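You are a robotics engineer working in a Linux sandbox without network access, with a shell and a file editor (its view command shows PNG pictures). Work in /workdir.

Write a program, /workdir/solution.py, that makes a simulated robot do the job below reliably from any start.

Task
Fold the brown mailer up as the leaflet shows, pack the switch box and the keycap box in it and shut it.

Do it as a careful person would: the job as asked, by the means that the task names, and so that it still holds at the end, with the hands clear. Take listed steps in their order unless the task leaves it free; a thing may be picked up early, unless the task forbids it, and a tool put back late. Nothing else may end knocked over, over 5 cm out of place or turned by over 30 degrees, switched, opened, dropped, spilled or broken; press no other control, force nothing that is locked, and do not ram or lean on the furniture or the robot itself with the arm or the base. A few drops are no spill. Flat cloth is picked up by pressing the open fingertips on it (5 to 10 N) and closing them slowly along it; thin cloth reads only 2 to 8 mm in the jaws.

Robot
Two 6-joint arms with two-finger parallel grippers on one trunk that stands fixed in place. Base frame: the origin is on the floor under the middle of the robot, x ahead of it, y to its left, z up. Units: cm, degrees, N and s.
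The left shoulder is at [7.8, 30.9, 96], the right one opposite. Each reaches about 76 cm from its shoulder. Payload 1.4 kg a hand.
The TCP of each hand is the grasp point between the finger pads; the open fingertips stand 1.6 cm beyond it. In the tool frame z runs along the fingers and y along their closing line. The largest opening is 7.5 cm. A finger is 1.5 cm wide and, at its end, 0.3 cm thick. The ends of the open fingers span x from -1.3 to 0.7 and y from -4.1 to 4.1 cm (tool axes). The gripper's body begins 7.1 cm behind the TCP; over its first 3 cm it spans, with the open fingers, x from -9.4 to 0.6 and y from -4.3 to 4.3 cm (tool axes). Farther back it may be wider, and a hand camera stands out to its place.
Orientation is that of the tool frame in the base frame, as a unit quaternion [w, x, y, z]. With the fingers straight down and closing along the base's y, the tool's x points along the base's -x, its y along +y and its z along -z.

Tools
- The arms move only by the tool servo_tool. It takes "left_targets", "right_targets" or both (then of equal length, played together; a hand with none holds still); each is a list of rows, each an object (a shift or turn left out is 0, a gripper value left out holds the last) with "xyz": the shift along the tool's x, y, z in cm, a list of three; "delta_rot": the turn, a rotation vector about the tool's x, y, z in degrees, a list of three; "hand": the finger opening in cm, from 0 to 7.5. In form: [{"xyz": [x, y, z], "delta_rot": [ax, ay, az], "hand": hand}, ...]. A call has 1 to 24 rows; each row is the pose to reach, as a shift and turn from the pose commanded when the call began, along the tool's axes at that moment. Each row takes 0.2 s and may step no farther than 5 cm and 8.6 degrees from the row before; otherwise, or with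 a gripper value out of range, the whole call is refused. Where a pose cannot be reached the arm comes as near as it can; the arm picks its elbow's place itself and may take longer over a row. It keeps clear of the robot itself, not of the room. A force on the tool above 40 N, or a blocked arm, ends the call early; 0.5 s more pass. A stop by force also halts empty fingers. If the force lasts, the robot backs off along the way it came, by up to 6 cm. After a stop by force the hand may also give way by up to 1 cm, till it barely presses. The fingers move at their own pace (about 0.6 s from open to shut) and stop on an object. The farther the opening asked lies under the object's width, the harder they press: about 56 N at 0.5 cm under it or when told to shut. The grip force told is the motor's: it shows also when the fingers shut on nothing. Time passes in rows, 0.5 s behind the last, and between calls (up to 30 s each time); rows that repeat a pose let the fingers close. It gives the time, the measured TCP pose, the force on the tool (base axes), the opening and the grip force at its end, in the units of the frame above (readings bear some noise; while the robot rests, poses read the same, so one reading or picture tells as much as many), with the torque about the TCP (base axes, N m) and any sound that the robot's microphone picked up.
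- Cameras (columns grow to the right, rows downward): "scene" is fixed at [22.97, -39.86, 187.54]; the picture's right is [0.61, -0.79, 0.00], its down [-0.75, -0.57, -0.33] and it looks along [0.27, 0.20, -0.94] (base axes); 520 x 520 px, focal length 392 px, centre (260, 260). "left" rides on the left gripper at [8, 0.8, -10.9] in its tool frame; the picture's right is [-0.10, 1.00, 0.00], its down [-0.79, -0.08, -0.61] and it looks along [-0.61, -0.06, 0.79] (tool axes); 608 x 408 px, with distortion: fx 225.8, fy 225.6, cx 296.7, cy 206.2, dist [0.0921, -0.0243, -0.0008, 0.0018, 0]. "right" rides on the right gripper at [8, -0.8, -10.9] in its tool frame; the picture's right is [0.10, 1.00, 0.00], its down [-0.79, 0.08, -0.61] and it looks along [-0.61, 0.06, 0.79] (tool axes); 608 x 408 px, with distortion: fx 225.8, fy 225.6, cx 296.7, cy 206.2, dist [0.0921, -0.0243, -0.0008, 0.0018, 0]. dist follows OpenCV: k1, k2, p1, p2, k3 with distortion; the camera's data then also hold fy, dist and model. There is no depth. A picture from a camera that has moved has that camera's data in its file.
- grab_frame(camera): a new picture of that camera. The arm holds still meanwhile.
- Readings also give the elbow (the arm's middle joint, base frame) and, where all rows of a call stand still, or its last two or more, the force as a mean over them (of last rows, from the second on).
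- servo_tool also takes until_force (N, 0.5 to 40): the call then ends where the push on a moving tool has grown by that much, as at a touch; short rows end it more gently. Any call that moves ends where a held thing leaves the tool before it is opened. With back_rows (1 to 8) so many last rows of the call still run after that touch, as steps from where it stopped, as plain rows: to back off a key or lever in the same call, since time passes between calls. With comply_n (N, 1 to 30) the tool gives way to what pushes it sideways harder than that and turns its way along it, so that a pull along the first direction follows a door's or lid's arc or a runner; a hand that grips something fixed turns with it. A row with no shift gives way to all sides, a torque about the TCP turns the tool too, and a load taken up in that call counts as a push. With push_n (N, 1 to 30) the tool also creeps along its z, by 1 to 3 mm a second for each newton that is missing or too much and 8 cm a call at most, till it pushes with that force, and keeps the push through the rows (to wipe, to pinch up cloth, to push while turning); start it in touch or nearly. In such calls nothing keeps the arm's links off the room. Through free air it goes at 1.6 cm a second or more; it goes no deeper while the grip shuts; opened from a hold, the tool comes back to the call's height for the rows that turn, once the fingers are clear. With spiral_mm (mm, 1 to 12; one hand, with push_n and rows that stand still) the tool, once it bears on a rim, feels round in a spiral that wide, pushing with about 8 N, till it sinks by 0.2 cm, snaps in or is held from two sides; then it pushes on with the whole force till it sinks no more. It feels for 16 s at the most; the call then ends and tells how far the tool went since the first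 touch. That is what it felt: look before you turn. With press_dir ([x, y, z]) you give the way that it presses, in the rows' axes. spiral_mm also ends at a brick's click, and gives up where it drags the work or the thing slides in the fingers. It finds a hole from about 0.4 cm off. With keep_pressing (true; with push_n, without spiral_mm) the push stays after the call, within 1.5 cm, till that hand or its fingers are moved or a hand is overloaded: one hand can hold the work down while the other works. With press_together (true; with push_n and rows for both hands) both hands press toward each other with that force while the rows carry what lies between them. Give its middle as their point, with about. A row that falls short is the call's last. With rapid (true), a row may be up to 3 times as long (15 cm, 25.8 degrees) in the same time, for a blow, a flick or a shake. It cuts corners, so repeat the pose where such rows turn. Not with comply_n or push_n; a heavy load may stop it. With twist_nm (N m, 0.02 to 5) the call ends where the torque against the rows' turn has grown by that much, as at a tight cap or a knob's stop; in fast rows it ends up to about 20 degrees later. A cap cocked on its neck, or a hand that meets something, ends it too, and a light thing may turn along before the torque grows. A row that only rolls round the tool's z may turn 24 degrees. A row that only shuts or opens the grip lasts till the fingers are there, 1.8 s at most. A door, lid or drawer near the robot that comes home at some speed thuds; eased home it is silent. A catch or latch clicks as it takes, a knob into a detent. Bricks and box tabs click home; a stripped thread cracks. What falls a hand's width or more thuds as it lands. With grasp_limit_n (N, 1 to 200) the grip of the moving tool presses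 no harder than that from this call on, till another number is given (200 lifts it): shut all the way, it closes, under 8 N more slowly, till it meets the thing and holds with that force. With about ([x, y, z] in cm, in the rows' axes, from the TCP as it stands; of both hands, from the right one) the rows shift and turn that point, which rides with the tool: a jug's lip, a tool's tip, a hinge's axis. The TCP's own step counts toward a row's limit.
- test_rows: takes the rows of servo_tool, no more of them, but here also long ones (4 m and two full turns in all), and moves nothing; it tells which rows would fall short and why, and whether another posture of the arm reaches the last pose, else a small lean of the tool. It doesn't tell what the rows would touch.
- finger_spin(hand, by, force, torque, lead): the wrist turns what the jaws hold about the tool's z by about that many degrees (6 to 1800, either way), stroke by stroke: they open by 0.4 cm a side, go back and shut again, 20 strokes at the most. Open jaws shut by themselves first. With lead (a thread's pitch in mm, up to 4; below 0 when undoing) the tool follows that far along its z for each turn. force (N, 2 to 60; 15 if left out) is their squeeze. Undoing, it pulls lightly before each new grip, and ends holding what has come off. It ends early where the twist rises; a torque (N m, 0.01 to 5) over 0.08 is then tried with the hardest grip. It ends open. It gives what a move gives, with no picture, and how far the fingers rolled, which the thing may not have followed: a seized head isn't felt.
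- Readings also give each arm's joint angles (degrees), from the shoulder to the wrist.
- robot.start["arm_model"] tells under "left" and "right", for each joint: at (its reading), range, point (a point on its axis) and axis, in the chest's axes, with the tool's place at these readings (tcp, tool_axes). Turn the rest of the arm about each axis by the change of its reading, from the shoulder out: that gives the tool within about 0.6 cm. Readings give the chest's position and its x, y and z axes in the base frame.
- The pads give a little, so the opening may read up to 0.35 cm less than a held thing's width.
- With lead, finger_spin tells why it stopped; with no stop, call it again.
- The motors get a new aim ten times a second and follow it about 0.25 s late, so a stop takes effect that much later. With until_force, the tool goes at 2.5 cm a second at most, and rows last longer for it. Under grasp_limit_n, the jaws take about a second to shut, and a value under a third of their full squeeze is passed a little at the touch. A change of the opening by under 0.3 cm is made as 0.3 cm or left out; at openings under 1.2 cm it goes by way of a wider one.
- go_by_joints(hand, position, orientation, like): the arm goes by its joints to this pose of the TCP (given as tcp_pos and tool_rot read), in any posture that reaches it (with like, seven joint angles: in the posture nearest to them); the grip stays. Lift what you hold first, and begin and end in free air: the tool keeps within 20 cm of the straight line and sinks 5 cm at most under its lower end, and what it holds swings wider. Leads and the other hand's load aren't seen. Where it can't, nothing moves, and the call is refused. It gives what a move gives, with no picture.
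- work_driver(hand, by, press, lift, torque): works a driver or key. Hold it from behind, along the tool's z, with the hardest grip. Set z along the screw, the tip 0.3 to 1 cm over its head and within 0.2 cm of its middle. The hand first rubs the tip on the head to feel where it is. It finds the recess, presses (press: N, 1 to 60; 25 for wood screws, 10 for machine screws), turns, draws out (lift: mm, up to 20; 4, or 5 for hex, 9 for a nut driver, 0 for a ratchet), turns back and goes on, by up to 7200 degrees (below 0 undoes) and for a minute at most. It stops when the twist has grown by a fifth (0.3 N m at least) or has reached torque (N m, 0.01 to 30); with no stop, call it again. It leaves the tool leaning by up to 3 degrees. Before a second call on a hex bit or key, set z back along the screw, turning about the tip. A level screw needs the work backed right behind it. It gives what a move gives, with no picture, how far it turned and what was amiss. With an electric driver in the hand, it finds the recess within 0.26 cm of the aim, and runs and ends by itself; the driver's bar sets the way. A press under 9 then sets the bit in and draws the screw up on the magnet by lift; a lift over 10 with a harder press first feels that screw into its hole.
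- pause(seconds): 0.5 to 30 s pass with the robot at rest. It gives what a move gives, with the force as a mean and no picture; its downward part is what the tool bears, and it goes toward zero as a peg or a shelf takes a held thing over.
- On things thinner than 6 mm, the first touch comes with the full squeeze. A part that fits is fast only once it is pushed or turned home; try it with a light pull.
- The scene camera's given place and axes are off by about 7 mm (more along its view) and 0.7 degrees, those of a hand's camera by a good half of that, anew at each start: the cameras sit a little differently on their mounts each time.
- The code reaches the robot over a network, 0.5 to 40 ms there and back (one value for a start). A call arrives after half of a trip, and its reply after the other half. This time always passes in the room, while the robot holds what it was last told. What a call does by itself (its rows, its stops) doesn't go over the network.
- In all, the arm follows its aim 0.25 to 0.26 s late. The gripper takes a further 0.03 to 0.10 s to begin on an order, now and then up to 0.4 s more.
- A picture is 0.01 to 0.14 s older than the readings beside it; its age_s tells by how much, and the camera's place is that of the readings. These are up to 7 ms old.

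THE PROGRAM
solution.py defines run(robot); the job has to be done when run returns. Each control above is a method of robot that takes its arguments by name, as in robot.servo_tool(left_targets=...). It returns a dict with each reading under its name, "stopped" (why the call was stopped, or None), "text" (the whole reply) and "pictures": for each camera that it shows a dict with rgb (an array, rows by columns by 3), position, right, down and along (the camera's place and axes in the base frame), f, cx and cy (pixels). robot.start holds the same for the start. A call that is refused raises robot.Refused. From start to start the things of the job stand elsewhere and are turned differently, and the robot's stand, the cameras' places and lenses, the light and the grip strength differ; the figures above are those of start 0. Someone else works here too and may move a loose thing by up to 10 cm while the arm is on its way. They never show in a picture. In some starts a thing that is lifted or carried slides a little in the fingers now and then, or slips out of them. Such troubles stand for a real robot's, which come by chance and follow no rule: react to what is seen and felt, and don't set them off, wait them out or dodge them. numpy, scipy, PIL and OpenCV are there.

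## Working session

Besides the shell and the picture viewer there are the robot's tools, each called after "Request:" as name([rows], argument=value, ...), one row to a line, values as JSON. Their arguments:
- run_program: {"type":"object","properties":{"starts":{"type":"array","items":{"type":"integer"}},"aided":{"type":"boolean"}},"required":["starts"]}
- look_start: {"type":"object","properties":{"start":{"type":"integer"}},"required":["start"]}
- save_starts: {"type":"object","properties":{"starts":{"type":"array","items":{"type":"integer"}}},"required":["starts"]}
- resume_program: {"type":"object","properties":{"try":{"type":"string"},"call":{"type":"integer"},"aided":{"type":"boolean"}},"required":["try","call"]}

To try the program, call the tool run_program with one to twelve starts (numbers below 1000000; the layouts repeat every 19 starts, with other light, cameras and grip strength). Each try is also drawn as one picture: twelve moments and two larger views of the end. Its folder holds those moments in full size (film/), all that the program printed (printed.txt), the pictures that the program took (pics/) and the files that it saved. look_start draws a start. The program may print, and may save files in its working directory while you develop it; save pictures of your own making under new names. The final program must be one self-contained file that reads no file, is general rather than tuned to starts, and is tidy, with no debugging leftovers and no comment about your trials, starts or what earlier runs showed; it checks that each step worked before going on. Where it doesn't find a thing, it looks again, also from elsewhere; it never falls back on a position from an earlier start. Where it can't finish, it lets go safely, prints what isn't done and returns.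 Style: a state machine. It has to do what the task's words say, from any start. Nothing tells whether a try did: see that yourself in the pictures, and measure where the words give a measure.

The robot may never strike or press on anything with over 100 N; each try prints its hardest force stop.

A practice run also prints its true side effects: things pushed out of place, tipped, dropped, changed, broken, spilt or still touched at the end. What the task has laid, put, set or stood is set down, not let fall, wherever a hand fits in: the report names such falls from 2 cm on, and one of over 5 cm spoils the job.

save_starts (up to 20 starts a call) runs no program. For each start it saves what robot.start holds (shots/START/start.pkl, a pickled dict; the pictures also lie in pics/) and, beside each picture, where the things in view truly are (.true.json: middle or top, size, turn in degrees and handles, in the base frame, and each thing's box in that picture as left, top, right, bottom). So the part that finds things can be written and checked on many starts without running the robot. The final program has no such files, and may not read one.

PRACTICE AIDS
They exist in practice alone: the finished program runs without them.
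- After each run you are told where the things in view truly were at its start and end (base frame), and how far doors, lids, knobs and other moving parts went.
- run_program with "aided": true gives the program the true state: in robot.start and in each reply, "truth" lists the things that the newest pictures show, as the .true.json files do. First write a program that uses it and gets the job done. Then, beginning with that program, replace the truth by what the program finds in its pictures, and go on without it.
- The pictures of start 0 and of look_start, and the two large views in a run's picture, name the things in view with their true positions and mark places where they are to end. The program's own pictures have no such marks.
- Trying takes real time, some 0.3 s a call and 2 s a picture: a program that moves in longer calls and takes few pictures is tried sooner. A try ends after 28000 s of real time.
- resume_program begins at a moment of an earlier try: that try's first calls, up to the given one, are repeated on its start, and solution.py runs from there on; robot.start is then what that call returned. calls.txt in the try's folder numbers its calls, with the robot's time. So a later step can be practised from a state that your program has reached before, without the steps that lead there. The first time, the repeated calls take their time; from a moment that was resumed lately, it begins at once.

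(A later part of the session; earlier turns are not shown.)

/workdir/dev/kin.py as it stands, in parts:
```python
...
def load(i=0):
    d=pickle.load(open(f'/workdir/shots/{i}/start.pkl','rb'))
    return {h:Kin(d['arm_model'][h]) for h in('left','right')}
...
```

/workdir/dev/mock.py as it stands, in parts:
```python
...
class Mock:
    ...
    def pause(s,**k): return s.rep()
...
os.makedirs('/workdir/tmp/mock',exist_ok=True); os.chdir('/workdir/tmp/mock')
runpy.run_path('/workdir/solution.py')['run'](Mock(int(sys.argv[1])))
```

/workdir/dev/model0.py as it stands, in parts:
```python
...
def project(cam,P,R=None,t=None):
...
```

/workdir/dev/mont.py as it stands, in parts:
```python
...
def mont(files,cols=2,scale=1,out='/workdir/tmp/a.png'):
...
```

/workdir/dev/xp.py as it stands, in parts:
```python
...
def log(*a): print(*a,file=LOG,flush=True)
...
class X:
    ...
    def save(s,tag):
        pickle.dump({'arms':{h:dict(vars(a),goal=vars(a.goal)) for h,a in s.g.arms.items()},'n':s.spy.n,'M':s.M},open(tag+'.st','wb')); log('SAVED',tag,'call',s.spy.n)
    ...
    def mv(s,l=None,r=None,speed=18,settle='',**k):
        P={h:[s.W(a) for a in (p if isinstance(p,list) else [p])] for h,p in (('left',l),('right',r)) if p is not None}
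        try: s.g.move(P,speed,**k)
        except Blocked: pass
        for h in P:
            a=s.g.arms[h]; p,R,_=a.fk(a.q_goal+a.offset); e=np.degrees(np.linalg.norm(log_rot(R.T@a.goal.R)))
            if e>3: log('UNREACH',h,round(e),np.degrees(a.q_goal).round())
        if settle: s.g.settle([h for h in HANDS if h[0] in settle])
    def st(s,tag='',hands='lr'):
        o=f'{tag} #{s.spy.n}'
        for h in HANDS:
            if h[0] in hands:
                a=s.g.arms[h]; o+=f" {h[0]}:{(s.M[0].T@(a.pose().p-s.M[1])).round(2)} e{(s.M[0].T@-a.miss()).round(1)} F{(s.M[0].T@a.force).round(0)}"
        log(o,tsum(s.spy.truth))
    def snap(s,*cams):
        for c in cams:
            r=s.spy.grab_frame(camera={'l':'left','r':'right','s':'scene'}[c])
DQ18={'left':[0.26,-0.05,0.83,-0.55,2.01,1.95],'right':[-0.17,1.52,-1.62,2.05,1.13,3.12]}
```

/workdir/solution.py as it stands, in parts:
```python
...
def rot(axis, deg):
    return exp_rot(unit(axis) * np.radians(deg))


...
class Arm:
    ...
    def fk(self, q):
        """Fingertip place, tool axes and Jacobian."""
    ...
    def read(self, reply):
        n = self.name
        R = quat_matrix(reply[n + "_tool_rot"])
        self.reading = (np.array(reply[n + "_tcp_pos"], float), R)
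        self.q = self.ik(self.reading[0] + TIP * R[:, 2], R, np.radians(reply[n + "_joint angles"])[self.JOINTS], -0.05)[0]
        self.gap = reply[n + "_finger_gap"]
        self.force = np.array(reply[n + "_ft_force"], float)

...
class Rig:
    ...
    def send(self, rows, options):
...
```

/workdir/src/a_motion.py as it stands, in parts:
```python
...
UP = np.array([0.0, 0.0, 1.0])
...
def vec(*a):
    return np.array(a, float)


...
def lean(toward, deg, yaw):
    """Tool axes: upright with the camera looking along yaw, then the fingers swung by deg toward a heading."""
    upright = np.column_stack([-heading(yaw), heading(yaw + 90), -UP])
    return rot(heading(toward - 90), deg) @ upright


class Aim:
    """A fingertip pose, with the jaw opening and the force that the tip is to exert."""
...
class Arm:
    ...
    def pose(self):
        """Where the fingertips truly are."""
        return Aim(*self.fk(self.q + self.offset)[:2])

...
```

View /workdir/tmp/a.png

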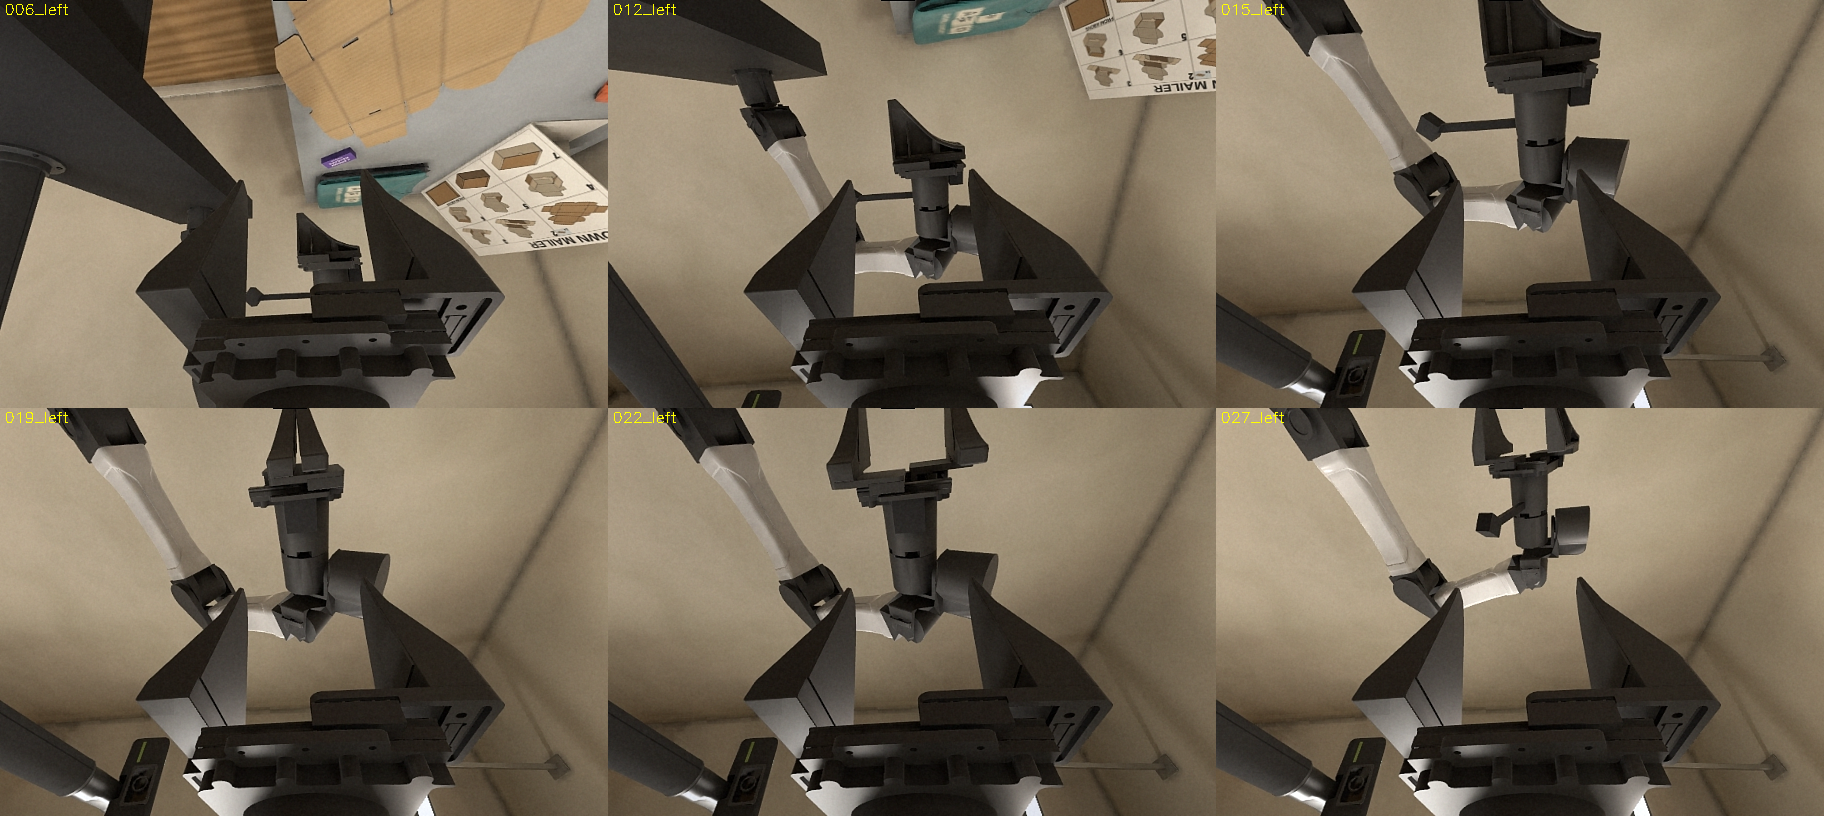

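```bash
cd /workdir && cat > tmp/rect.py <<'E'
import pickle,numpy as np,cv2,sys
sys.path.insert(0,'dev'); from model0 import project; from mont import mont
S=pickle.load(open('runs/017_start18/shots.pk','rb')); ims=[]
def truecam(pic,H):
    p,R,g,(rp,rR)=H['left']; C=np.column_stack([pic['right'],pic['down'],pic['along']])
    return R@rR.T@C, p-1.4*R[:,2]+R@rR.T@(np.array(pic['position'])-rp)
def rect(pic,H,hand,plane,a,b,off=0,sc=24):
    Rc,t=truecam(pic,H); p,R,g,_=H[hand]
    A,B=np.meshgrid(np.arange(a[0],a[1],1/sc),np.arange(b[0],b[1],1/sc))
    L=np.stack([A,A*0+off,B],-1) if plane=='xz' else np.stack([A*0+off,A,B],-1)
    x,ok=project(pic,L@R.T+p,Rc,t); x=x.astype('f4')
    im=cv2.remap(pic['rgb'],x[...,0],x[...,1],cv2.INTER_CUBIC)[...,::-1]; im=(255*(im/255.)**.6).astype('u1').copy()
    for k in range(int(a[0]),int(a[1])):
        X=int((k-a[0])*sc); im[::3,X]=(0,0,255) if k%5==0 else (255,200,0)
        if k%5==0: cv2.putText(im,str(k),(X,12),0,.45,(0,255,255))
    for k in range(int(b[0]),int(b[1])):
        X=int((k-b[0])*sc); im[X,::3]=(0,0,255) if k%5==0 else (255,200,0)
        if k%5==0: cv2.putText(im,str(k),(0,X),0,.45,(0,255,255))
    return im
ims=[rect(*S[1],'right','xz',(-13,12),(-26,2)),rect(*S[2],'right','xz',(-13,12),(-26,2)),rect(*S[4],'right','yz',(-12,12),(-26,2),-4.45),
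 rect(*S[1],'right','xz',(-10,2),(-10,1),sc=50),rect(*S[0],'left','yz',(-7,7),(-9,1),.6,sc=42),rect(*S[3],'right','yz',(-12,12),(-16,2),-4.45)]
mont(ims,3,1)
E
python3 tmp/rect.py
```

```text
(no output)
```

View /workdir/tmp/a.png

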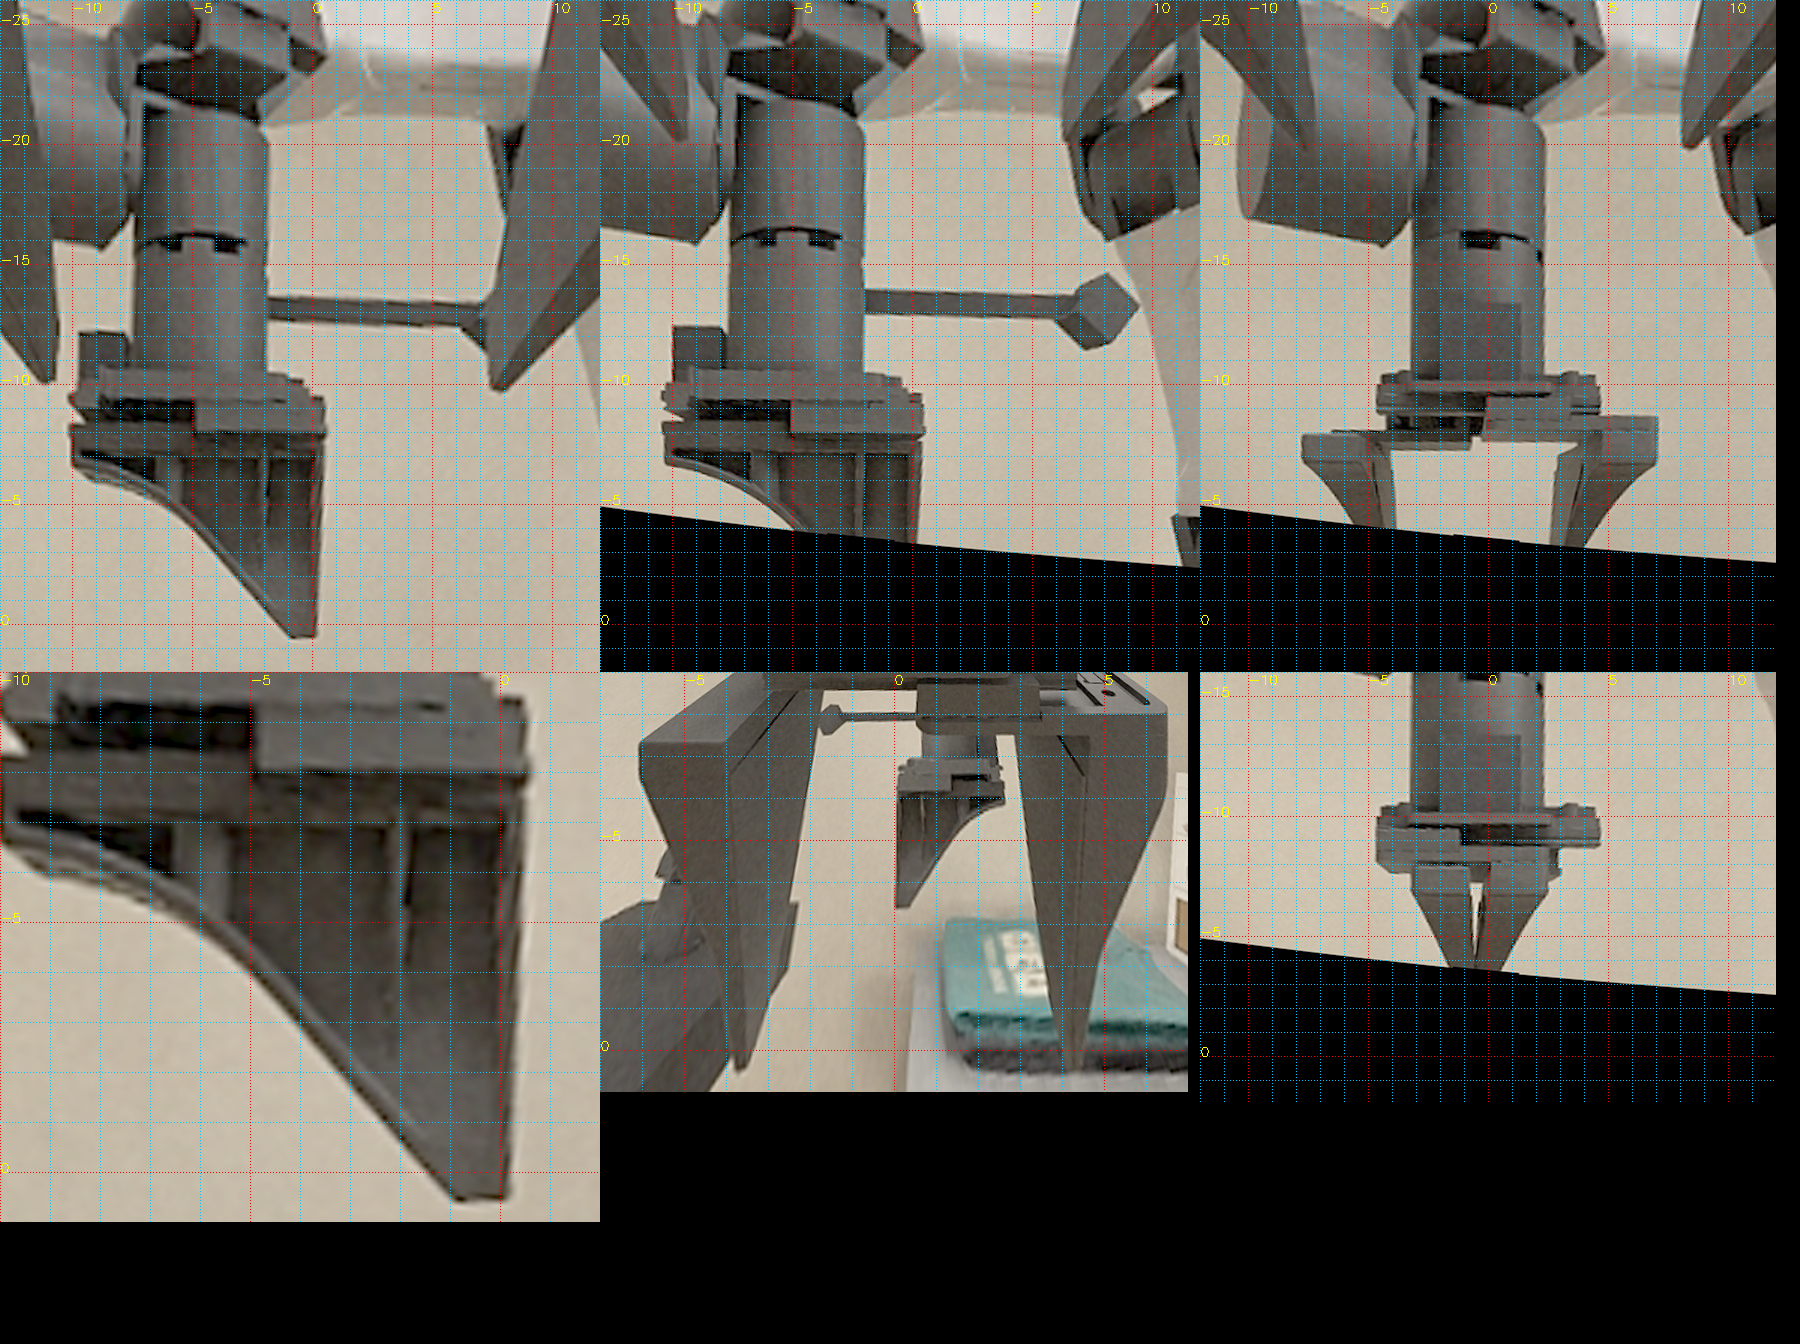

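```bash
cd /workdir && cat > dev/e5.py <<'E'
def run(robot):
    x=X(robot,DQ18); x.M=(np.eye(3),vec(0,0,74))
    def M():
        t=[t for t in x.spy.truth if t['name']=='brown mailer'][0]; return vec(*t['centre'][:2],t['yaw'])
    s=1
    for ln,g,F,sp in [(20,0,4,4),(20,0,8,4),(20,0,8,1.5),(20,0,8,10),(20,7,8,4),(8,0,8,4),(8,7,8,4),(40,0,7,4)]:
        R=lean(35,ln,35); m=M(); p=vec(m[0]+1,m[1],.3+.6*np.sin(np.radians(ln))); d=s*vec(0,5,0); s=-s
        x.mv(r=[Aim(p+4*UP,R,g),Aim(p+UP,R,g)],settle='r')
        x.mv(r=[Aim(p,R),Aim(p,R,None,(0,0,-F))],speed=2); p0=x.g.arms['right'].pose().p; f0=x.g.arms['right'].force
        x.mv(r=Aim(p+d,R,None,(0,0,-F)),speed=sp); p1=x.g.arms['right'].pose().p
        log(ln,g,F,sp,'tip',(p1-p0).round(2),'blank',(M()-m).round(1),'F',f0,x.g.arms['right'].force)
        x.mv(r=[Aim(p1-x.M[1],R),Aim(p1-x.M[1]+3*UP,R)],speed=6)
E
dev/mk e5
```

```text
(no output)
```

Request:
run_program(starts=[18], aided=true)

```text
start 18: the program ran to its end; ended at 74 s after 52 calls; force stops 0; side effects: none; picture: runs/018_start18/film.png
truly, at the start (base frame, cm): brown mailer middle [46.7, -5.1, 74.1], turned -65.0 degrees; switch box middle [43.2, 23.0, 74.8], turned 169.0 degrees; brown mailer inside top [47.1, -4.9, 74.3], turned -65.0 degrees; keycap box middle [44.4, -28.8, 74.8], turned -149.0 degrees; screen spray middle [44.0, 45.6, 79.5], turned -90.0 degrees; air blower middle [43.5, 52.3, 79.8], turned -90.0 degrees; red lens brush middle [43.0, 58.8, 78.8], turned -90.0 degrees; putty pot middle [52.5, 48.3, 76.9], turned -90.0 degrees; folded teal t-shirt middle [56.4, -52.6, 76.9], turned -89.0 degrees; lens fluid bottle middle [53.0, 55.3, 77.4], turned -90.0 degrees; folded black t-shirt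 middle [58.1, -52.1, 74.9], turned -91.0 degrees; cleaning caddy middle [53.3, 52.8, 75.2], turned -90.0 degrees; brown mailer left inner wall middle [39.2, 11.3, 74.1], turned to -0.0 degrees (shut 90.0, open 0.0); brown mailer left wall top middle [40.5, 8.5, 74.1], turned to -0.0 degrees (shut 90.0, open 0.0); brown mailer right front ear middle [44.1, -18.2, 74.1], turned to -0.0 degrees (shut 90.0, open 0.0)
truly, at the end (base frame, cm): brown mailer middle [44.9, -8.1, 74.2], turned -64.0 degrees; switch box middle [43.2, 23.0, 74.8], turned 169.0 degrees; brown mailer inside top [45.3, -8.0, 74.3], turned -64.0 degrees; brown mailer front wall middle [37.7, -11.7, 74.2], turned to 0.2 degrees (shut 90.0, open 0.0); brown mailer back wall middle [52.2, -4.6, 74.2], turned to 0.0 degrees (shut 90.0, open 0.0); brown mailer right outer wall middle [50.1, -18.7, 74.2], turned to 0.0 degrees (shut 90.0, open 0.0); brown mailer right front ear middle [42.5, -21.3, 74.2], turned to 0.0 degrees (shut 90.0, open 0.0); brown mailer right back ear middle [56.7, -14.3, 74.2], turned to 0.2 degrees (shut 90.0, open 0.0); brown mailer right wall top middle [51.5, -21.6, 74.2], turned to 0.0 degrees (shut 90.0, open 0.0); brown mailer left outer wall middle [39.8, 2.4, 74.2], turned to 0.0 degrees (shut 90.0, open 0.0); brown mailer left front ear middle [33.1, -1.9, 74.2], turned to 0.0 degrees (shut 90.0, open 0.0); brown mailer left back ear middle [47.3, 5.0, 74.2], turned to 0.2 degrees (shut 90.0, open 0.0); brown mailer right inner wall middle [52.8, -24.4, 74.2], turned to 0.0 degrees (shut 90.0, open 0.0); brown mailer left wall top middle [38.4, 5.3, 74.2], turned to 0.0 degrees (shut 90.0, open 0.0); brown mailer lid middle [59.3, -1.2, 74.2], turned to -0.0 degrees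 (shut 90.0, open 0.0); brown mailer right lid wing middle [63.6, -10.0, 74.2], turned to 0.1 degrees (shut 90.0, open 0.0)
truly, parts that move: brown mailer left inner wall turns from 90 (shut) to 0 (open) degrees: -0 at the start, -0 to -0 on the way, 0 at the end; brown mailer left wall top turns from 90 (shut) to 0 (open) degrees: -0 at the start, -0 to -0 on the way, 0 at the end; brown mailer right front ear turns from 90 (shut) to 0 (open) degrees: -0 at the start, -0 to -0 on the way, 0 at the end; brown mailer back wall turns from 90 (shut) to 0 (open) degrees: -0 at the start, -0 to -0 on the way, 0 at the end; brown mailer front wall turns from 90 (shut) to 0 (open) degrees: 0 at the start, 0 to 0.2 on the way, 0.2 at the end; brown mailer right outer wall turns from 90 (shut) to 0 (open) degrees: -0 at the start, -0 to 0.1 on the way, 0 at the end; brown mailer left outer wall turns from 90 (shut) to 0 (open) degrees: -0 at the start, -0 to 0.2 on the way, 0 at the end; brown mailer right back ear turns from 90 (shut) to 0 (open) degrees: 0 at the start, 0 to 0.2 on the way, 0.2 at the end
```

```bash
cd /workdir && cat $(ls -d runs/* | tail -1)/log.txt
```

```text
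20 0 4 4 tip [-0.48  3.73 -0.03] blank [ 0.   1.9 -1. ] F [1.2 1.8 4.9] [-7.3 -7.5  4.8]
20 0 8 4 tip [ 0.05 -3.25  0.14] blank [-0.2 -2.2  1. ] F [-0.3 -1.   9. ] [4.  4.6 6. ]
20 0 8 1.5 tip [-0.35  1.82 -0.08] blank [-0.1  1.  -1. ] F [0.2 1.1 6.5] [-1.5 -5.7  7.4]
20 0 8 10 tip [-0.2  -3.77  0.14] blank [-0.3 -1.8  1. ] F [ 1.1 -0.1  9.9] [2.3 4.3 4.6]
20 7 8 4 tip [-0.3   1.89  0.14] blank [-0.1  1.2  0. ] F [1.1 0.2 9. ] [-6.3 -8.9  9.3]
8 0 8 4 tip [ 0.12 -2.96  0.1 ] blank [-0.1 -2.2  1. ] F [ 4.9  4.  10.4] [3.4 5.1 3.4]
8 7 8 4 tip [-0.46  2.18  0.16] blank [-0.3  1.7 -1. ] F [4.5 2.4 9.9] [-7.4 -9.   4.6]
40 0 7 4 tip [-0.49 -3.97  0.12] blank [-0.5 -2.7  1. ] F [ 0.  -0.1  9.5] [2.7 3.8 2.8]
```

```bash
cd /workdir && cat > dev/e6.py <<'E'
def run(robot):
    x=X(robot,state=STATE)
    RH=lean(-90,35,-90); H=vec(0,8,.6)
    x.mv(l=Aim(H+UP,RH,0),r=Aim((-14,-4,8),lean(0,30,90),4),settle='l')
    x.mv(l=[Aim(H,RH),Aim(H,RH,None,(0,0,-10))],speed=2)
    def Q(u,z,ln,g=3):
        R=lean(0,ln,90); return Aim(vec(u,-2,z)+g/2*R[:,1]*np.sign(R[0,1]),R,g)
    def P(th,r=4.5,d=.2):
        c,s=np.cos(np.radians(th)),np.sin(np.radians(th))
        return Q(-5.15-r*c-d*s,.15+r*s-d*c,np.interp(th,[0,45,90],[40,40,15]),np.interp(th,[0,60,90],[3,3,1.5]))
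    x.mv(r=[Q(-13,0,40),Q(-11.8,-1.5,40)],speed=6); x.mv(r=Q(-10.2,-1.3,40),speed=3); x.st('under'); x.snap('r')
    for th in [0,10,20,30,45,60]:
        x.mv(r=P(th),speed=4); x.st(f'd{th}','r')
        if th in (30,): x.snap('r','l')
        if th in (20,30,45,60): x.mv(r=[P(t) for t in range(th,-11,-10)],speed=4); x.st('back','r'); x.mv(r=[P(t) for t in range(0,th,10)],speed=4)
    for m in (75,90,105,120,130):
        x.mv(r=[P(t) for t in (60,m)],speed=4); x.st(f'd{m}','r')
        if m in (90,120): x.snap('r','l')
        x.mv(r=[P(t) for t in (m-20,m-40,m-60)],speed=4); x.st(f'back','r')
    x.spy.pause(seconds=20); x.st('later')
E
dev/mk e6 runs/016_start18/a.st
```

```text
(no output)
```

Request:
resume_program(try="016_start18", call=10, aided=true)

```text
start 18: the program ran to its end; ended at 80 s after 39 calls; force stops 0; side effects: mailer is still touched; picture: runs/019_start18/film.png
truly, at the start (base frame, cm): brown mailer middle [46.7, -5.1, 74.1], turned -65.0 degrees; switch box middle [43.2, 23.0, 74.8], turned 169.0 degrees; brown mailer inside top [47.1, -4.9, 74.3], turned -65.0 degrees; keycap box middle [44.4, -28.8, 74.8], turned -149.0 degrees; screen spray middle [44.0, 45.6, 79.5], turned -90.0 degrees; air blower middle [43.5, 52.3, 79.8], turned -90.0 degrees; red lens brush middle [43.0, 58.8, 78.8], turned -90.0 degrees; putty pot middle [52.5, 48.3, 76.9], turned -90.0 degrees; folded teal t-shirt middle [56.4, -52.6, 76.9], turned -89.0 degrees; lens fluid bottle middle [53.0, 55.3, 77.4], turned -90.0 degrees; folded black t-shirt middle [58.1, -52.1, 74.9], turned -91.0 degrees; cleaning caddy middle [53.3, 52.8, 75.2], turned -90.0 degrees; brown mailer left inner wall middle [39.2, 11.3, 74.1],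 turned to -0.0 degrees (shut 90.0, open 0.0); brown mailer left wall top middle [40.5, 8.5, 74.1], turned to -0.0 degrees (shut 90.0, open 0.0); brown mailer right front ear middle [44.1, -18.2, 74.1], turned to -0.0 degrees (shut 90.0, open 0.0)
truly, at the end (base frame, cm): brown mailer middle [42.9, -1.0, 74.1], turned -71.0 degrees; switch box middle [43.2, 23.0, 74.8], turned 169.0 degrees; brown mailer inside top [43.3, -0.9, 74.3], turned -71.0 degrees; keycap box middle [43.8, -29.1, 74.8], turned -144.0 degrees; brown mailer left outer wall middle [39.1, 10.1, 74.2], turned to 0.2 degrees (shut 90.0, open 0.0); brown mailer left wall top middle [38.1, 13.1, 74.2], turned to 0.1 degrees (shut 90.0, open 0.0); brown mailer front wall middle [35.3, -3.6, 74.2], turned to 0.0 degrees (shut 90.0, open 0.0); brown mailer left front ear middle [32.0, 6.6, 74.2], turned to 0.5 degrees (shut 90.0, open 0.0); brown mailer left back ear middle [47.0, 11.7, 74.2], turned to 0.3 degrees (shut 90.0, open 0.0); brown mailer left inner wall middle [37.1, 16.1, 74.2], turned to 0.0 degrees (shut 90.0, open 0.0); brown mailer right front ear middle [38.9, -13.8, 74.2], turned to 0.0 degrees (shut 90.0, open 0.0); brown mailer back wall middle [50.6, 1.6, 74.1], turned to 0.0 degrees (shut 90.0, open 0.0); brown mailer right outer wall middle [46.7, -12.2, 74.1], turned to -0.0 degrees (shut 90.0, open 0.0); brown mailer left lid wing middle [54.9, 13.4, 74.2], turned to 0.9 degrees (shut 90.0, open 0.0); brown mailer right wall top middle [47.8, -15.2, 74.2], turned to 0.1 degrees (shut 90.0, open 0.0); brown mailer lid middle [58.0, 4.1, 74.2], turned to -0.0 degrees (shut 90.0, open 0.0)
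truly, parts that move: brown mailer left inner wall turns from 90 (shut) to 0 (open) degrees: -0 at the start, -0 to -0 on the way, 0 at the end; brown mailer left wall top turns from 90 (shut) to 0 (open) degrees: -0 at the start, -0 to 0.1 on the way, 0.1 at the end; brown mailer right front ear turns from 90 (shut) to 0 (open) degrees: -0 at the start, -0 to -0 on the way, 0 at the end; brown mailer right outer wall turns from 90 (shut) to 0 (open) degrees: -0 at the start, -0.1 to -0 on the way, -0 at the end; brown mailer left outer wall turns from 90 (shut) to 0 (open) degrees: -0 at the start, -0 to 9.6 on the way, 0.2 at the end; brown mailer right wall top turns from 90 (shut) to 0 (open) degrees: -0 at the start, -0 to 0.1 on the way, 0.1 at the end; brown mailer left back ear turns from 90 (shut) to 0 (open) degrees: 0 at the start, 0 to 8.7 on the way, 0.3 at the end; brown mailer right back ear turns from 90 (shut) to 0 (open) degrees: 0 at the start, 0 to 0 on the way, -0 at the end
```

```bash
cd /workdir && dev/see 6 3 60 0.7
```

```text
under #17 l:[-0.25  8.28  0.14] e[-0.2  0.3 -0.5] F[-0. -1.  9.] r:[-9.05 -2.01 -0.41] e[-0.  -0.  -0.1] F[-2. -2.  3.] M41.3,-2.1,74.1 12 t0 
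d0 #19 r:[-8.98 -1.99  0.52] e[-0.5  0.  -0.4] F[-1. -0. -5.] M41.3,-2.1,74.3 12 t1 F=6 Lo=1 LBe=1 Lw=1 
d10 #20 r:[-9.03 -2.06  1.2 ] e[-0.6 -0.1 -0.5] F[-0.  1. -5.] M41.3,-2.1,74.5 12 t2 Lo=3 F=8 LFe=1 LBe=2 Lw=2 
d20 #21 r:[-9.07 -2.09  1.73] e[-0.8 -0.1 -0.7] F[-0.  3. -7.] M41.3,-2.0,74.7 12 t4 Lo=4 F=9 LFe=3 LBe=4 Lw=2 
back #22 r:[-8.89 -2.23 -0.27] e[-0.5 -0.2 -0.4] F[-3. -2.  3.] M41.4,-2.0,74.1 13 t0 Lo=1 LFe=1 LBe=1 Lw=1 
d30 #24 r:[-9.15 -2.41  2.2 ] e[-1.2 -0.4 -1. ] F[-2.  1. -6.] M41.4,-2.0,74.8 13 t4 Lo=5 F=9 LFe=3 LBe=4 Lw=2 
back #27 r:[-8.81 -2.06 -0.23] e[-0.4 -0.1 -0.4] F[-2. -1.  2.] M41.5,-2.0,74.1 13 t0 Lo=1 LFe=1 LBe=1 Lw=1 
d45 #29 r:[-8.85 -2.6   2.9 ] e[-1.5 -0.6 -1.3] F[-3.  0. -5.] M41.8,-1.9,75.2 15 t7 Lo=7 F=10 LFe=5 LBe=6 B=1 Lw=3 
back #30 r:[-8.83 -2.24  0.19] e[-0.4 -0.2 -0.3] F[-1. -2.  3.] M41.8,-1.9,74.1 15 t0 Lo=1 LFe=1 LBe=1 Lw=1 
d60 #32 r:[-8.1  -2.99  3.58] e[-1.8 -1.  -1.2] F[-3. -1. -7.] M42.4,-1.8,75.6 18 t10 Lo=10 F=10 LFe=8 LBe=9 B=2 Lw=4 
back #33 r:[-8.26 -2.32  1.06] e[ 0.1 -0.3  0.9] F[-6. -2. 12.] M42.7,-1.6,74.2 20 t0 Lw=1 Lid=-1 
d75 #35 r:[-5.6  -2.14  4.98] e[-0.1 -0.1  0.1] F[-4. -2.  2.] M42.7,-1.6,74.1 20 t0 Lw=1 Lid=-1 
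back #36 r:[-8.77 -2.29  2.01] e[-0.4 -0.3 -0.1] F[-2. -3.  3.] M42.7,-1.6,74.1 20 t0 Lw=1 Lid=-1 
d90 #37 r:[-5.42 -2.06  4.97] e[-0.8 -0.1  0.1] F[-7. -1.  1.] M42.7,-1.6,74.1 20 t0 Lw=1 Lid=-1 
back #40 r:[-8.24 -2.29  3.2 ] e[-0.2 -0.3  0. ] F[2. 1. 0.] M42.7,-1.5,74.1 20 t0 Lw=1 
d105 #41 r:[-5.19 -2.34  4.57] e[-1.7 -0.3 -0.2] F[-11.  -5.   3.] M42.7,-1.5,74.1 20 t0 Lw=1 
back #42 r:[-7.37 -1.85  4.17] e[-0.   0.2  0. ] F[1. 1. 4.] M42.7,-1.4,74.1 19 t0 Lw=1 
d120 #43 r:[-4.91 -2.18  4.38] e[-2.6 -0.2  0. ] F[-11.  -4.   3.] M42.8,-1.3,74.1 19 t0 Lw=1 
back #46 r:[-6.46 -1.93  4.86] e[-0.2  0.1  0.1] F[ 3.  3. -1.] M42.8,-1.3,74.1 19 t0 Lw=1 
d130 #47 r:[-4.6  -2.31  4.37] e[-2.9 -0.3  0.4] F[-13.  -6.   5.] M42.9,-1.0,74.1 19 t0 Lw=1 
back #48 r:[-6.01 -1.96  4.95] e[-0.3  0.   0.1] F[ 4.  3. -2.] M42.9,-1.0,74.1 19 t0 Lw=1 
later #49 l:[0.41 8.69 0.13] e[ 0.4  0.7 -0.5] F[ 1.  2. 11.] r:[-6.01 -1.96  4.95] e[-0.3  0.   0.1] F[ 4.  3. -2.] M42.9,-1.0,74.1 19 t0 Lw=1 
```

View /workdir/tmp/a.png

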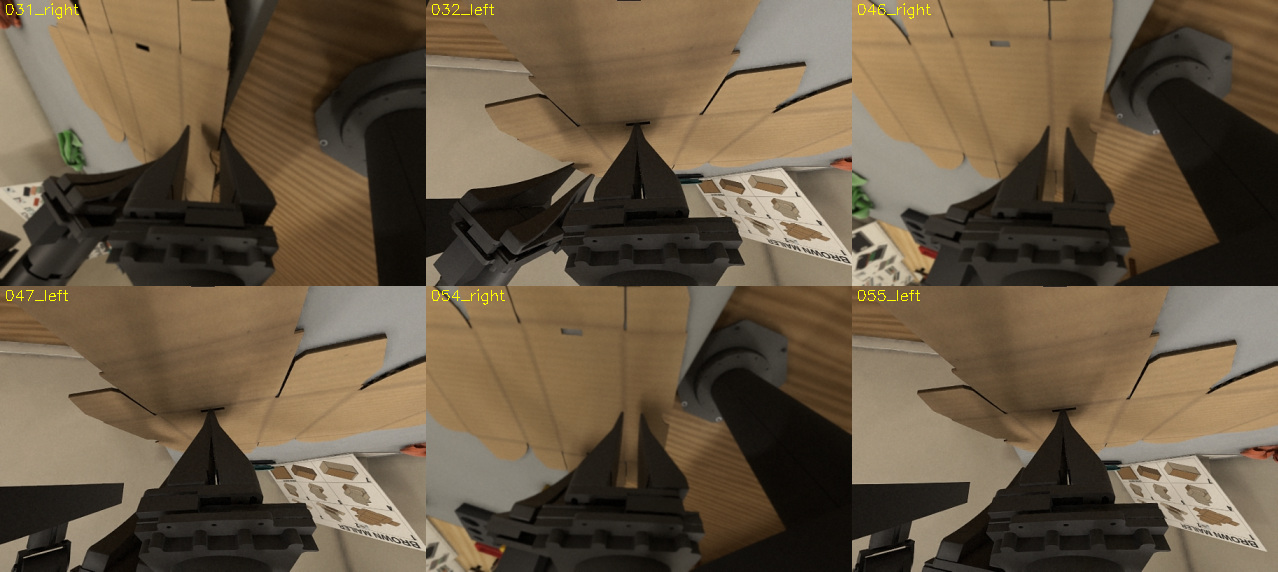

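```bash
cd /workdir && python3 -c "
import pickle;s=pickle.load(open('shots/18/start.pkl','rb'));print(s['arm_model']['left'])" && cat > dev/hand.py <<'E'
import numpy as np
from scipy.spatial import cKDTree
def _grid(f,na,nb):
    a,b=np.meshgrid(np.linspace(0,1,na),np.linspace(0,1,nb)); return np.stack(f(a.ravel(),b.ravel()),-1)
H=[0,2.5,4,5.2,6.3,7,8]; XL=[-.5,-2.7,-4,-5,-7,-9.4,-9.4]; TH=[.3,.7,1.1,1.7,2.3,2.5,2.5]
def _finger():
    P=[]
    for h in np.arange(0,8.01,.4):
        xl,t=np.interp(h,H,XL),np.interp(h,H,TH)
        for x in np.linspace(xl,.6,int((.6-xl)/.5)+2):
            for y in np.linspace(0,t,int(t/.8)+2): P.append((x,y,-h))
    return np.array(P)
def _box(lo,hi,s=.7):
    G=np.stack(np.meshgrid(*[np.linspace(a,b,int((b-a)/s)+2) for a,b in zip(lo,hi)]),-1).reshape(-1,3)
    return G[((G==lo)|(G==hi)).any(1)]
def cyl(a,b,r):
    d=(b-a)/np.linalg.norm(b-a); e=np.cross(d,(.3,.5,.81)); e/=np.linalg.norm(e); f=np.cross(d,e)
    t,w=np.meshgrid(np.linspace(0,1,int(np.linalg.norm(b-a)/.9)+2),np.linspace(0,6.283,20)); t,w=t.ravel()[:,None],w.ravel()[:,None]
    return a+t*(b-a)+r*(np.cos(w)*e+np.sin(w)*f)
FING=_finger()
BODY=np.vstack([_box((-9.6,-4.6,-10.5),(.6,4.6,-8)),_box((-9.6,-1.5,-12.5),(-7.3,1.5,-10.5)),cyl(np.array([-4.45,0,-10.5]),np.array([-4.45,0,-24]),2.9)])
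def cam(s): return np.vstack([_box((-1.6,-.5+.4*s,-13.5),(7,.5+.4*s,-12.5)),_box((6.4,-1.2+.8*s,-14.2),(9.4,1.2+.8*s,-11.2))])
def handpts(name,p,R,g):
    L=np.vstack([FING+(0,g/2,0),FING*(1,-1,1)-(0,g/2,0),BODY,cam(1 if name=='left' else -1)])
    return L@R.T+p
def gap(A,B): return cKDTree(A).query(B,distance_upper_bound=12)[0].min()
E
cat dev/kin.py
```

```text
{'at': [-28.7, 6.45, 0.0, 104.68, 68.81, 90.66, -28.47], 'range': [[-148.0, 173.0], [-88.0, 118.0], [0.0, 0.0], [2.0, 175.0], [-88.0, 88.0], [2.0, 178.0], [-118.0, 118.0]], 'point': [[6.0, 30.0, -4.09], [7.76, 30.96, 0.0], [7.76, 30.96, 0.0], [10.36, 32.38, 26.23], [32.3, 44.4, 23.0], [35.77, 46.3, 15.6], [32.29, 44.44, 12.07]], 'axis': [[0.0, 0.0, -1.0], [-0.4803, 0.8771, 0.0], [0.0, 0.0, 0.0], [-0.4803, 0.8771, 0.0], [-0.4803, 0.8771, 0.0], [0.8771, 0.4803, 0.0011], [0.0046, -0.0106, 0.9999]], 'slides': [False, False, False, False, False, False, False], 'tcp': [27.83, 44.56, -1.01], 'tool_axes': [[-1.0, -0.0042, 0.0046], [-0.0041, 0.9999, 0.0107], [-0.0046, 0.0106, -0.9999]]}
import numpy as np, pickle
from scipy.spatial.transform import Rotation as Rot
class Kin:
    def __init__(s,m,chest=(0,0,96.)):
        k=[0,1,3,4,5,6]
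        s.at=np.array(m['at'])[k]; s.rng=np.array(m['range'])[k]
        s.pt=np.array(m['point'])[k]+chest; s.ax=np.array(m['axis'])[k]; s.ax/=np.linalg.norm(s.ax,axis=1)[:,None]
        s.p=np.array(m['tcp'])+chest; s.R=Rot.from_matrix(np.array(m['tool_axes']).T).as_matrix()
    def fk(s,q):
        R=np.eye(3); t=np.zeros(3); P=[];A=[]
        for i in range(6):
            P.append(R@s.pt[i]+t); A.append(R@s.ax[i])
            r=Rot.from_rotvec(s.ax[i]*np.radians(q[i]-s.at[i])).as_matrix()
            t=t+R@(s.pt[i]-r@s.pt[i]); R=R@r
        return R@s.p+t,R@s.R,np.array(P),np.array(A)
    def ik(s,p,R,q0=None,lim=True):
        q=np.array(s.at if q0 is None else q0,float)
        for it in range(60):
            pp,RR,P,A=s.fk(q)
            e=np.r_[p-pp,20*Rot.from_matrix(R@RR.T).as_rotvec()]
            if np.abs(e).max()<1e-3: break
            J=np.vstack([np.cross(A,pp-P).T,20*A.T])
            d=np.degrees(np.linalg.solve(J.T@J+0.5*np.eye(6),J.T@e))
            d*=min(1,25/np.abs(d).max()); q+=d
            if lim: q=np.clip(q,s.rng[:,0],s.rng[:,1])
        return q,np.linalg.norm(e)
def load(i=0):
    d=pickle.load(open(f'/workdir/shots/{i}/start.pkl','rb'))
    return {h:Kin(d['arm_model'][h]) for h in('left','right')}
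def tool(z,x):
    z=np.array(z,float); z/=np.linalg.norm(z); x=np.array(x,float); x=x-z*(x@z); x/=np.linalg.norm(x)
    return np.column_stack([x,np.cross(z,x),z])
```

```bash
cd /workdir && python3 - <<'E'
s=open('dev/mock.py').read()
s=s.replace("runpy.run_path('/workdir/solution.py')['run'](Mock(int(sys.argv[1])))","""G={'__name__':'sol'}; exec(compile(open('/workdir/solution.py').read(),'solution.py','exec'),G)
from hand import *
now={}; worst=[99,99]; cmd=G['Arm'].command; send=G['Rig'].send; grip={}
def command(a,aim):
    r=cmd(a,aim)
    if aim.grip is not None: grip[a.name]=aim.grip
    p,R,_=a.fk(a.q_goal+a.offset); now[a.name]=P=handpts(a.name,p,R,grip.get(a.name,a.gap))
    if len(now)==2: worst[0]=min(worst[0],gap(now['left'][::2],now['right'][::2]))
    worst[1]=min(worst[1],P[2*len(FING):,2].min()-74); return r
def send2(g,rows,o):
    send(g,rows,o)
    if worst[0]<1.5 or worst[1]<1.5: G['log']('CLOSE call',g.robot.n,np.round(worst,1))
    worst[:]=99,99
G['Arm'].command=command; G['Rig'].send=send2
G['run'](Mock(int(sys.argv[1])))""")
open('dev/mock.py','w').write(s)
E
sed -i 's/grep -E "UNREACH"/grep -E "UNREACH|CLOSE|out of"/' dev/mk
cat > dev/e6.py <<'E'
def run(robot):
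    x=X(robot,state=STATE)
    RH=lean(-90,25,-90); H=vec(-2.5,1.5,.5)
    x.mv(l=Aim(H+UP,RH,0),r=Aim((-15,-4,8),lean(0,30,90),4),settle='l')
    x.mv(l=[Aim(H,RH),Aim(H,RH,None,(0,0,-12))],speed=2)
    def Q(u,z,ln,g=3):
        R=rot((0,1,0),-ln)@lean(90,25,90); return Aim(vec(u,-2,z)+g/2*R[:,1]*np.sign(R[0,1]),R,g)
    def P(th,r=4.3,d=.2):
        c,s=np.cos(np.radians(th)),np.sin(np.radians(th))
        a=Q(-5.15-r*c-d*s,.15+r*s-d*c,np.interp(th,[0,45,90],[45,45,35]),np.interp(th,[0,45,90],[3,2,1.2])); a.force=np.clip(th/4,0,4)*vec(s,0,c); return a
    x.mv(r=[Q(-13,0,45),Q(-11.8,-1.5,45)],speed=6); x.mv(r=Q(-10,-1.3,45),speed=3); x.st('under'); x.snap('r')
    last=0
    for m in [0,10,20,30,45,60,75]:
        x.mv(r=[P(t) for t in list(range(last,m,10))+[m]],speed=4); x.st(f'd{m}','r')
        if m in (30,75): x.snap('r','l')
        last=max(m-50,-10)
        if m>=20: x.mv(r=[P(t) for t in list(range(m,last,-10))+[last]],speed=4); x.st('back','r')
    x.spy.pause(seconds=20); x.st('later')
E
dev/mk e6 runs/016_start18/a.st
```

```text
CLOSE call 11 [0.8 7.7]
CLOSE call 16 [6.6 1.3]
CLOSE call 17 [5.1 1.3]
CLOSE call 31 [0.4 3.4]
CLOSE call 34 [0.4 4.3]
```

```bash
cd /workdir && sed -i 's/H=vec(-2.5,1.5,.5)/H=vec(-2.2,2,.5)/; s/RH=lean(-90,25,-90)/RH=lean(-90,28,-90)/; s/45,60,75\]/45,60]/; s/(30,75)/(30,60)/; s/Aim(H+UP,RH,0),r=Aim((-15,-4,8),lean(0,30,90),4)/Aim(H+UP,RH,0),r=Aim((-15,-7,8),lean(45,30,90),4)/' dev/e6.py && dev/mk e6 runs/016_start18/a.st
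```

```text
CLOSE call 16 [7.3 1.3]
CLOSE call 17 [5.6 1.3]
```

Request:
resume_program(try="016_start18", call=10, aided=true)

```text
start 18: the program ran to its end; ended at 65 s after 23 calls; force stops 0; side effects: mailer is still touched; mailer front is still touched; picture: runs/020_start18/film.png
truly, at the start (base frame, cm): brown mailer middle [46.7, -5.1, 74.1], turned -65.0 degrees; switch box middle [43.2, 23.0, 74.8], turned 169.0 degrees; brown mailer inside top [47.1, -4.9, 74.3], turned -65.0 degrees; keycap box middle [44.4, -28.8, 74.8], turned -149.0 degrees; screen spray middle [44.0, 45.6, 79.5], turned -90.0 degrees; air blower middle [43.5, 52.3, 79.8], turned -90.0 degrees; red lens brush middle [43.0, 58.8, 78.8], turned -90.0 degrees; putty pot middle [52.5, 48.3, 76.9], turned -90.0 degrees; folded teal t-shirt middle [56.4, -52.6, 76.9], turned -89.0 degrees; lens fluid bottle middle [53.0, 55.3, 77.4], turned -90.0 degrees; folded black t-shirt middle [58.1, -52.1, 74.9], turned -91.0 degrees; cleaning caddy middle [53.3, 52.8, 75.2], turned -90.0 degrees; brown mailer left inner wall middle [39.2, 11.3, 74.1], turned to -0.0 degrees (shut 90.0, open 0.0); brown mailer left wall top middle [40.5, 8.5, 74.1], turned to -0.0 degrees (shut 90.0, open 0.0); brown mailer right front ear middle [44.1, -18.2, 74.1], turned to -0.0 degrees (shut 90.0, open 0.0)
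truly, at the end (base frame, cm): brown mailer middle [41.6, -2.0, 74.1], turned -77.0 degrees; switch box middle [43.2, 23.0, 74.8], turned 169.0 degrees; brown mailer inside top [42.0, -2.0, 74.3], turned -77.0 degrees; keycap box middle [43.8, -29.1, 74.8], turned -144.0 degrees; brown mailer front wall middle [34.1, -3.8, 75.4], turned to 26.2 degrees (shut 90.0, open 0.0); brown mailer right front ear middle [36.7, -14.3, 75.4], turned to 0.0 degrees (shut 90.0, open 0.0); brown mailer left outer wall middle [38.9, 9.4, 74.2], turned to 0.3 degrees (shut 90.0, open 0.0); brown mailer left front ear middle [31.7, 6.7, 75.4], turned to 0.0 degrees (shut 90.0, open 0.0); brown mailer back wall middle [49.5, -0.2, 74.1], turned to 0.0 degrees (shut 90.0, open 0.0); brown mailer left wall top middle [38.2, 12.5, 74.2], turned to 0.1 degrees (shut 90.0, open 0.0); brown mailer left back ear middle [46.8, 10.2, 74.2], turned to 0.0 degrees (shut 90.0, open 0.0); brown mailer right outer wall middle [44.3, -13.5, 74.1], turned to 0.0 degrees (shut 90.0, open 0.0); brown mailer right wall top middle [45.1, -16.6, 74.2], turned to 0.1 degrees (shut 90.0, open 0.0); brown mailer left inner wall middle [37.4, 15.6, 74.2], turned to 0.0 degrees (shut 90.0, open 0.0); brown mailer right back ear middle [51.8, -10.7, 74.2], turned to 0.0 degrees (shut 90.0, open 0.0); brown mailer lid middle [57.1, 1.6, 74.2], turned to -0.0 degrees (shut 90.0, open 0.0)
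truly, parts that move: brown mailer left inner wall turns from 90 (shut) to 0 (open) degrees: -0 at the start, -0 to -0 on the way, 0 at the end; brown mailer left wall top turns from 90 (shut) to 0 (open) degrees: -0 at the start, -0 to 0.1 on the way, 0.1 at the end; brown mailer right front ear turns from 90 (shut) to 0 (open) degrees: -0 at the start, -0 to -0 on the way, 0 at the end; brown mailer left outer wall turns from 90 (shut) to 0 (open) degrees: -0 at the start, -0 to 0.3 on the way, 0.3 at the end; brown mailer right outer wall turns from 90 (shut) to 0 (open) degrees: 0 at the start, 0 to 0 on the way, 0 at the end; brown mailer left back ear turns from 90 (shut) to 0 (open) degrees: 0 at the start, 0 to 0 on the way, 0 at the end; brown mailer right wall top turns from 90 (shut) to 0 (open) degrees: 0.1 at the start, 0.1 to 0.1 on the way, 0.1 at the end; brown mailer left front ear turns from 90 (shut) to 0 (open) degrees: 0 at the start, 0 to 0 on the way, 0 at the end
```

```bash
cd /workdir && dev/see 3 3 60 0.7
```

```text
under #17 l:[-2.1   2.25  0.29] e[ 0.1  0.2 -0.2] F[-0. -1. 14.] r:[-8.83 -1.86 -0.32] e[ 0.1  0.1 -0.1] F[-2.  0. -3.] M41.3,-2.1,74.1 12 t0 
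d0 #19 r:[-8.84 -1.93  0.39] e[-0.5  0.1 -0.6] F[-2.  2. -8.] M41.3,-2.1,74.1 12 t0 F=6 
d10 #20 r:[-9.03 -2.02  1.32] e[-0.6 -0.  -0.4] F[-0.  1. -8.] M41.3,-2.1,74.1 12 t0 F=13 
d20 #21 r:[-8.76 -2.16  1.99] e[-0.4 -0.2 -0.4] F[-1. -0. -8.] M41.4,-2.0,74.1 12 t0 F=20 
back #22 r:[-8.29 -1.96 -0.05] e[ 0.   0.  -0.3] F[-1.  0.  3.] M41.4,-2.0,74.1 12 t0 F=6 
d30 #23 r:[-8.04 -2.24  2.92] e[ 0.1 -0.2 -0. ] F[-4. -1. -6.] M41.4,-2.0,74.1 12 t0 F=32 
back #26 r:[-8.13 -2.    0.05] e[ 0.2  0.  -0.2] F[-1.  1. -0.] M41.4,-2.0,74.1 12 t0 F=13 
d45 #27 r:[-7.22 -2.15  3.81] e[ 0.4 -0.2  0.1] F[-2. -0. -9.] M41.4,-2.0,74.1 12 t0 F=44 
back #28 r:[-8.35 -1.86  0.4 ] e[ 0.   0.1 -0.2] F[-0.  0.  5.] M41.4,-2.0,74.1 12 t0 F=14 
d60 #29 r:[-6.9  -2.1   4.13] e[-0.1 -0.1 -0.2] F[-3.  0. -8.] M41.6,-2.1,74.1 13 t0 F=49 
back #32 r:[-8.07 -1.73  2.18] e[0.4 0.3 0.5] F[ 0. -1.  4.] M41.6,-2.1,74.1 13 t0 F=26 
later #33 l:[-1.92  2.17  0.3 ] e[ 0.3  0.2 -0.2] F[-1. -1. 12.] r:[-8.07 -1.73  2.18] e[0.4 0.3 0.5] F[ 0. -1.  4.] M41.6,-2.0,74.1 13 t0 F=26 
```

```bash
cd /workdir && python3 - <<'E'
s=open('dev/e6.py').read()
s=s[:s.index("    last=0")]+"""    last=0
    for m in [0,6,12,20,30,45,60,75]:
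        x.mv(r=[P(t) for t in list(range(last,m,10))+[m]],speed=4); x.st(f'd{m}','r'); last=m
        if m>=12:
            a=P(m); b=Aim(a.p+vec(-1.2*np.sin(np.radians(m)),0,-1.2*np.cos(np.radians(m))),a.R,5)
            x.mv(r=[b,b,b],speed=4); x.st('back','r')
            if m==30: x.spy.pause(seconds=20); x.st('later','r')
    x.snap('r','l'); x.spy.pause(seconds=20); x.st('later'); x.save('b')
"""
open('dev/e6.py','w').write(s)
E
dev/mk e6 runs/016_start18/a.st
```

```text
CLOSE call 16 [7.3 1.3]
CLOSE call 17 [5.6 1.3]
CLOSE call 31 [1.4 5.9]
CLOSE call 32 [1.  6.2]
CLOSE call 33 [0.1 7. ]
```

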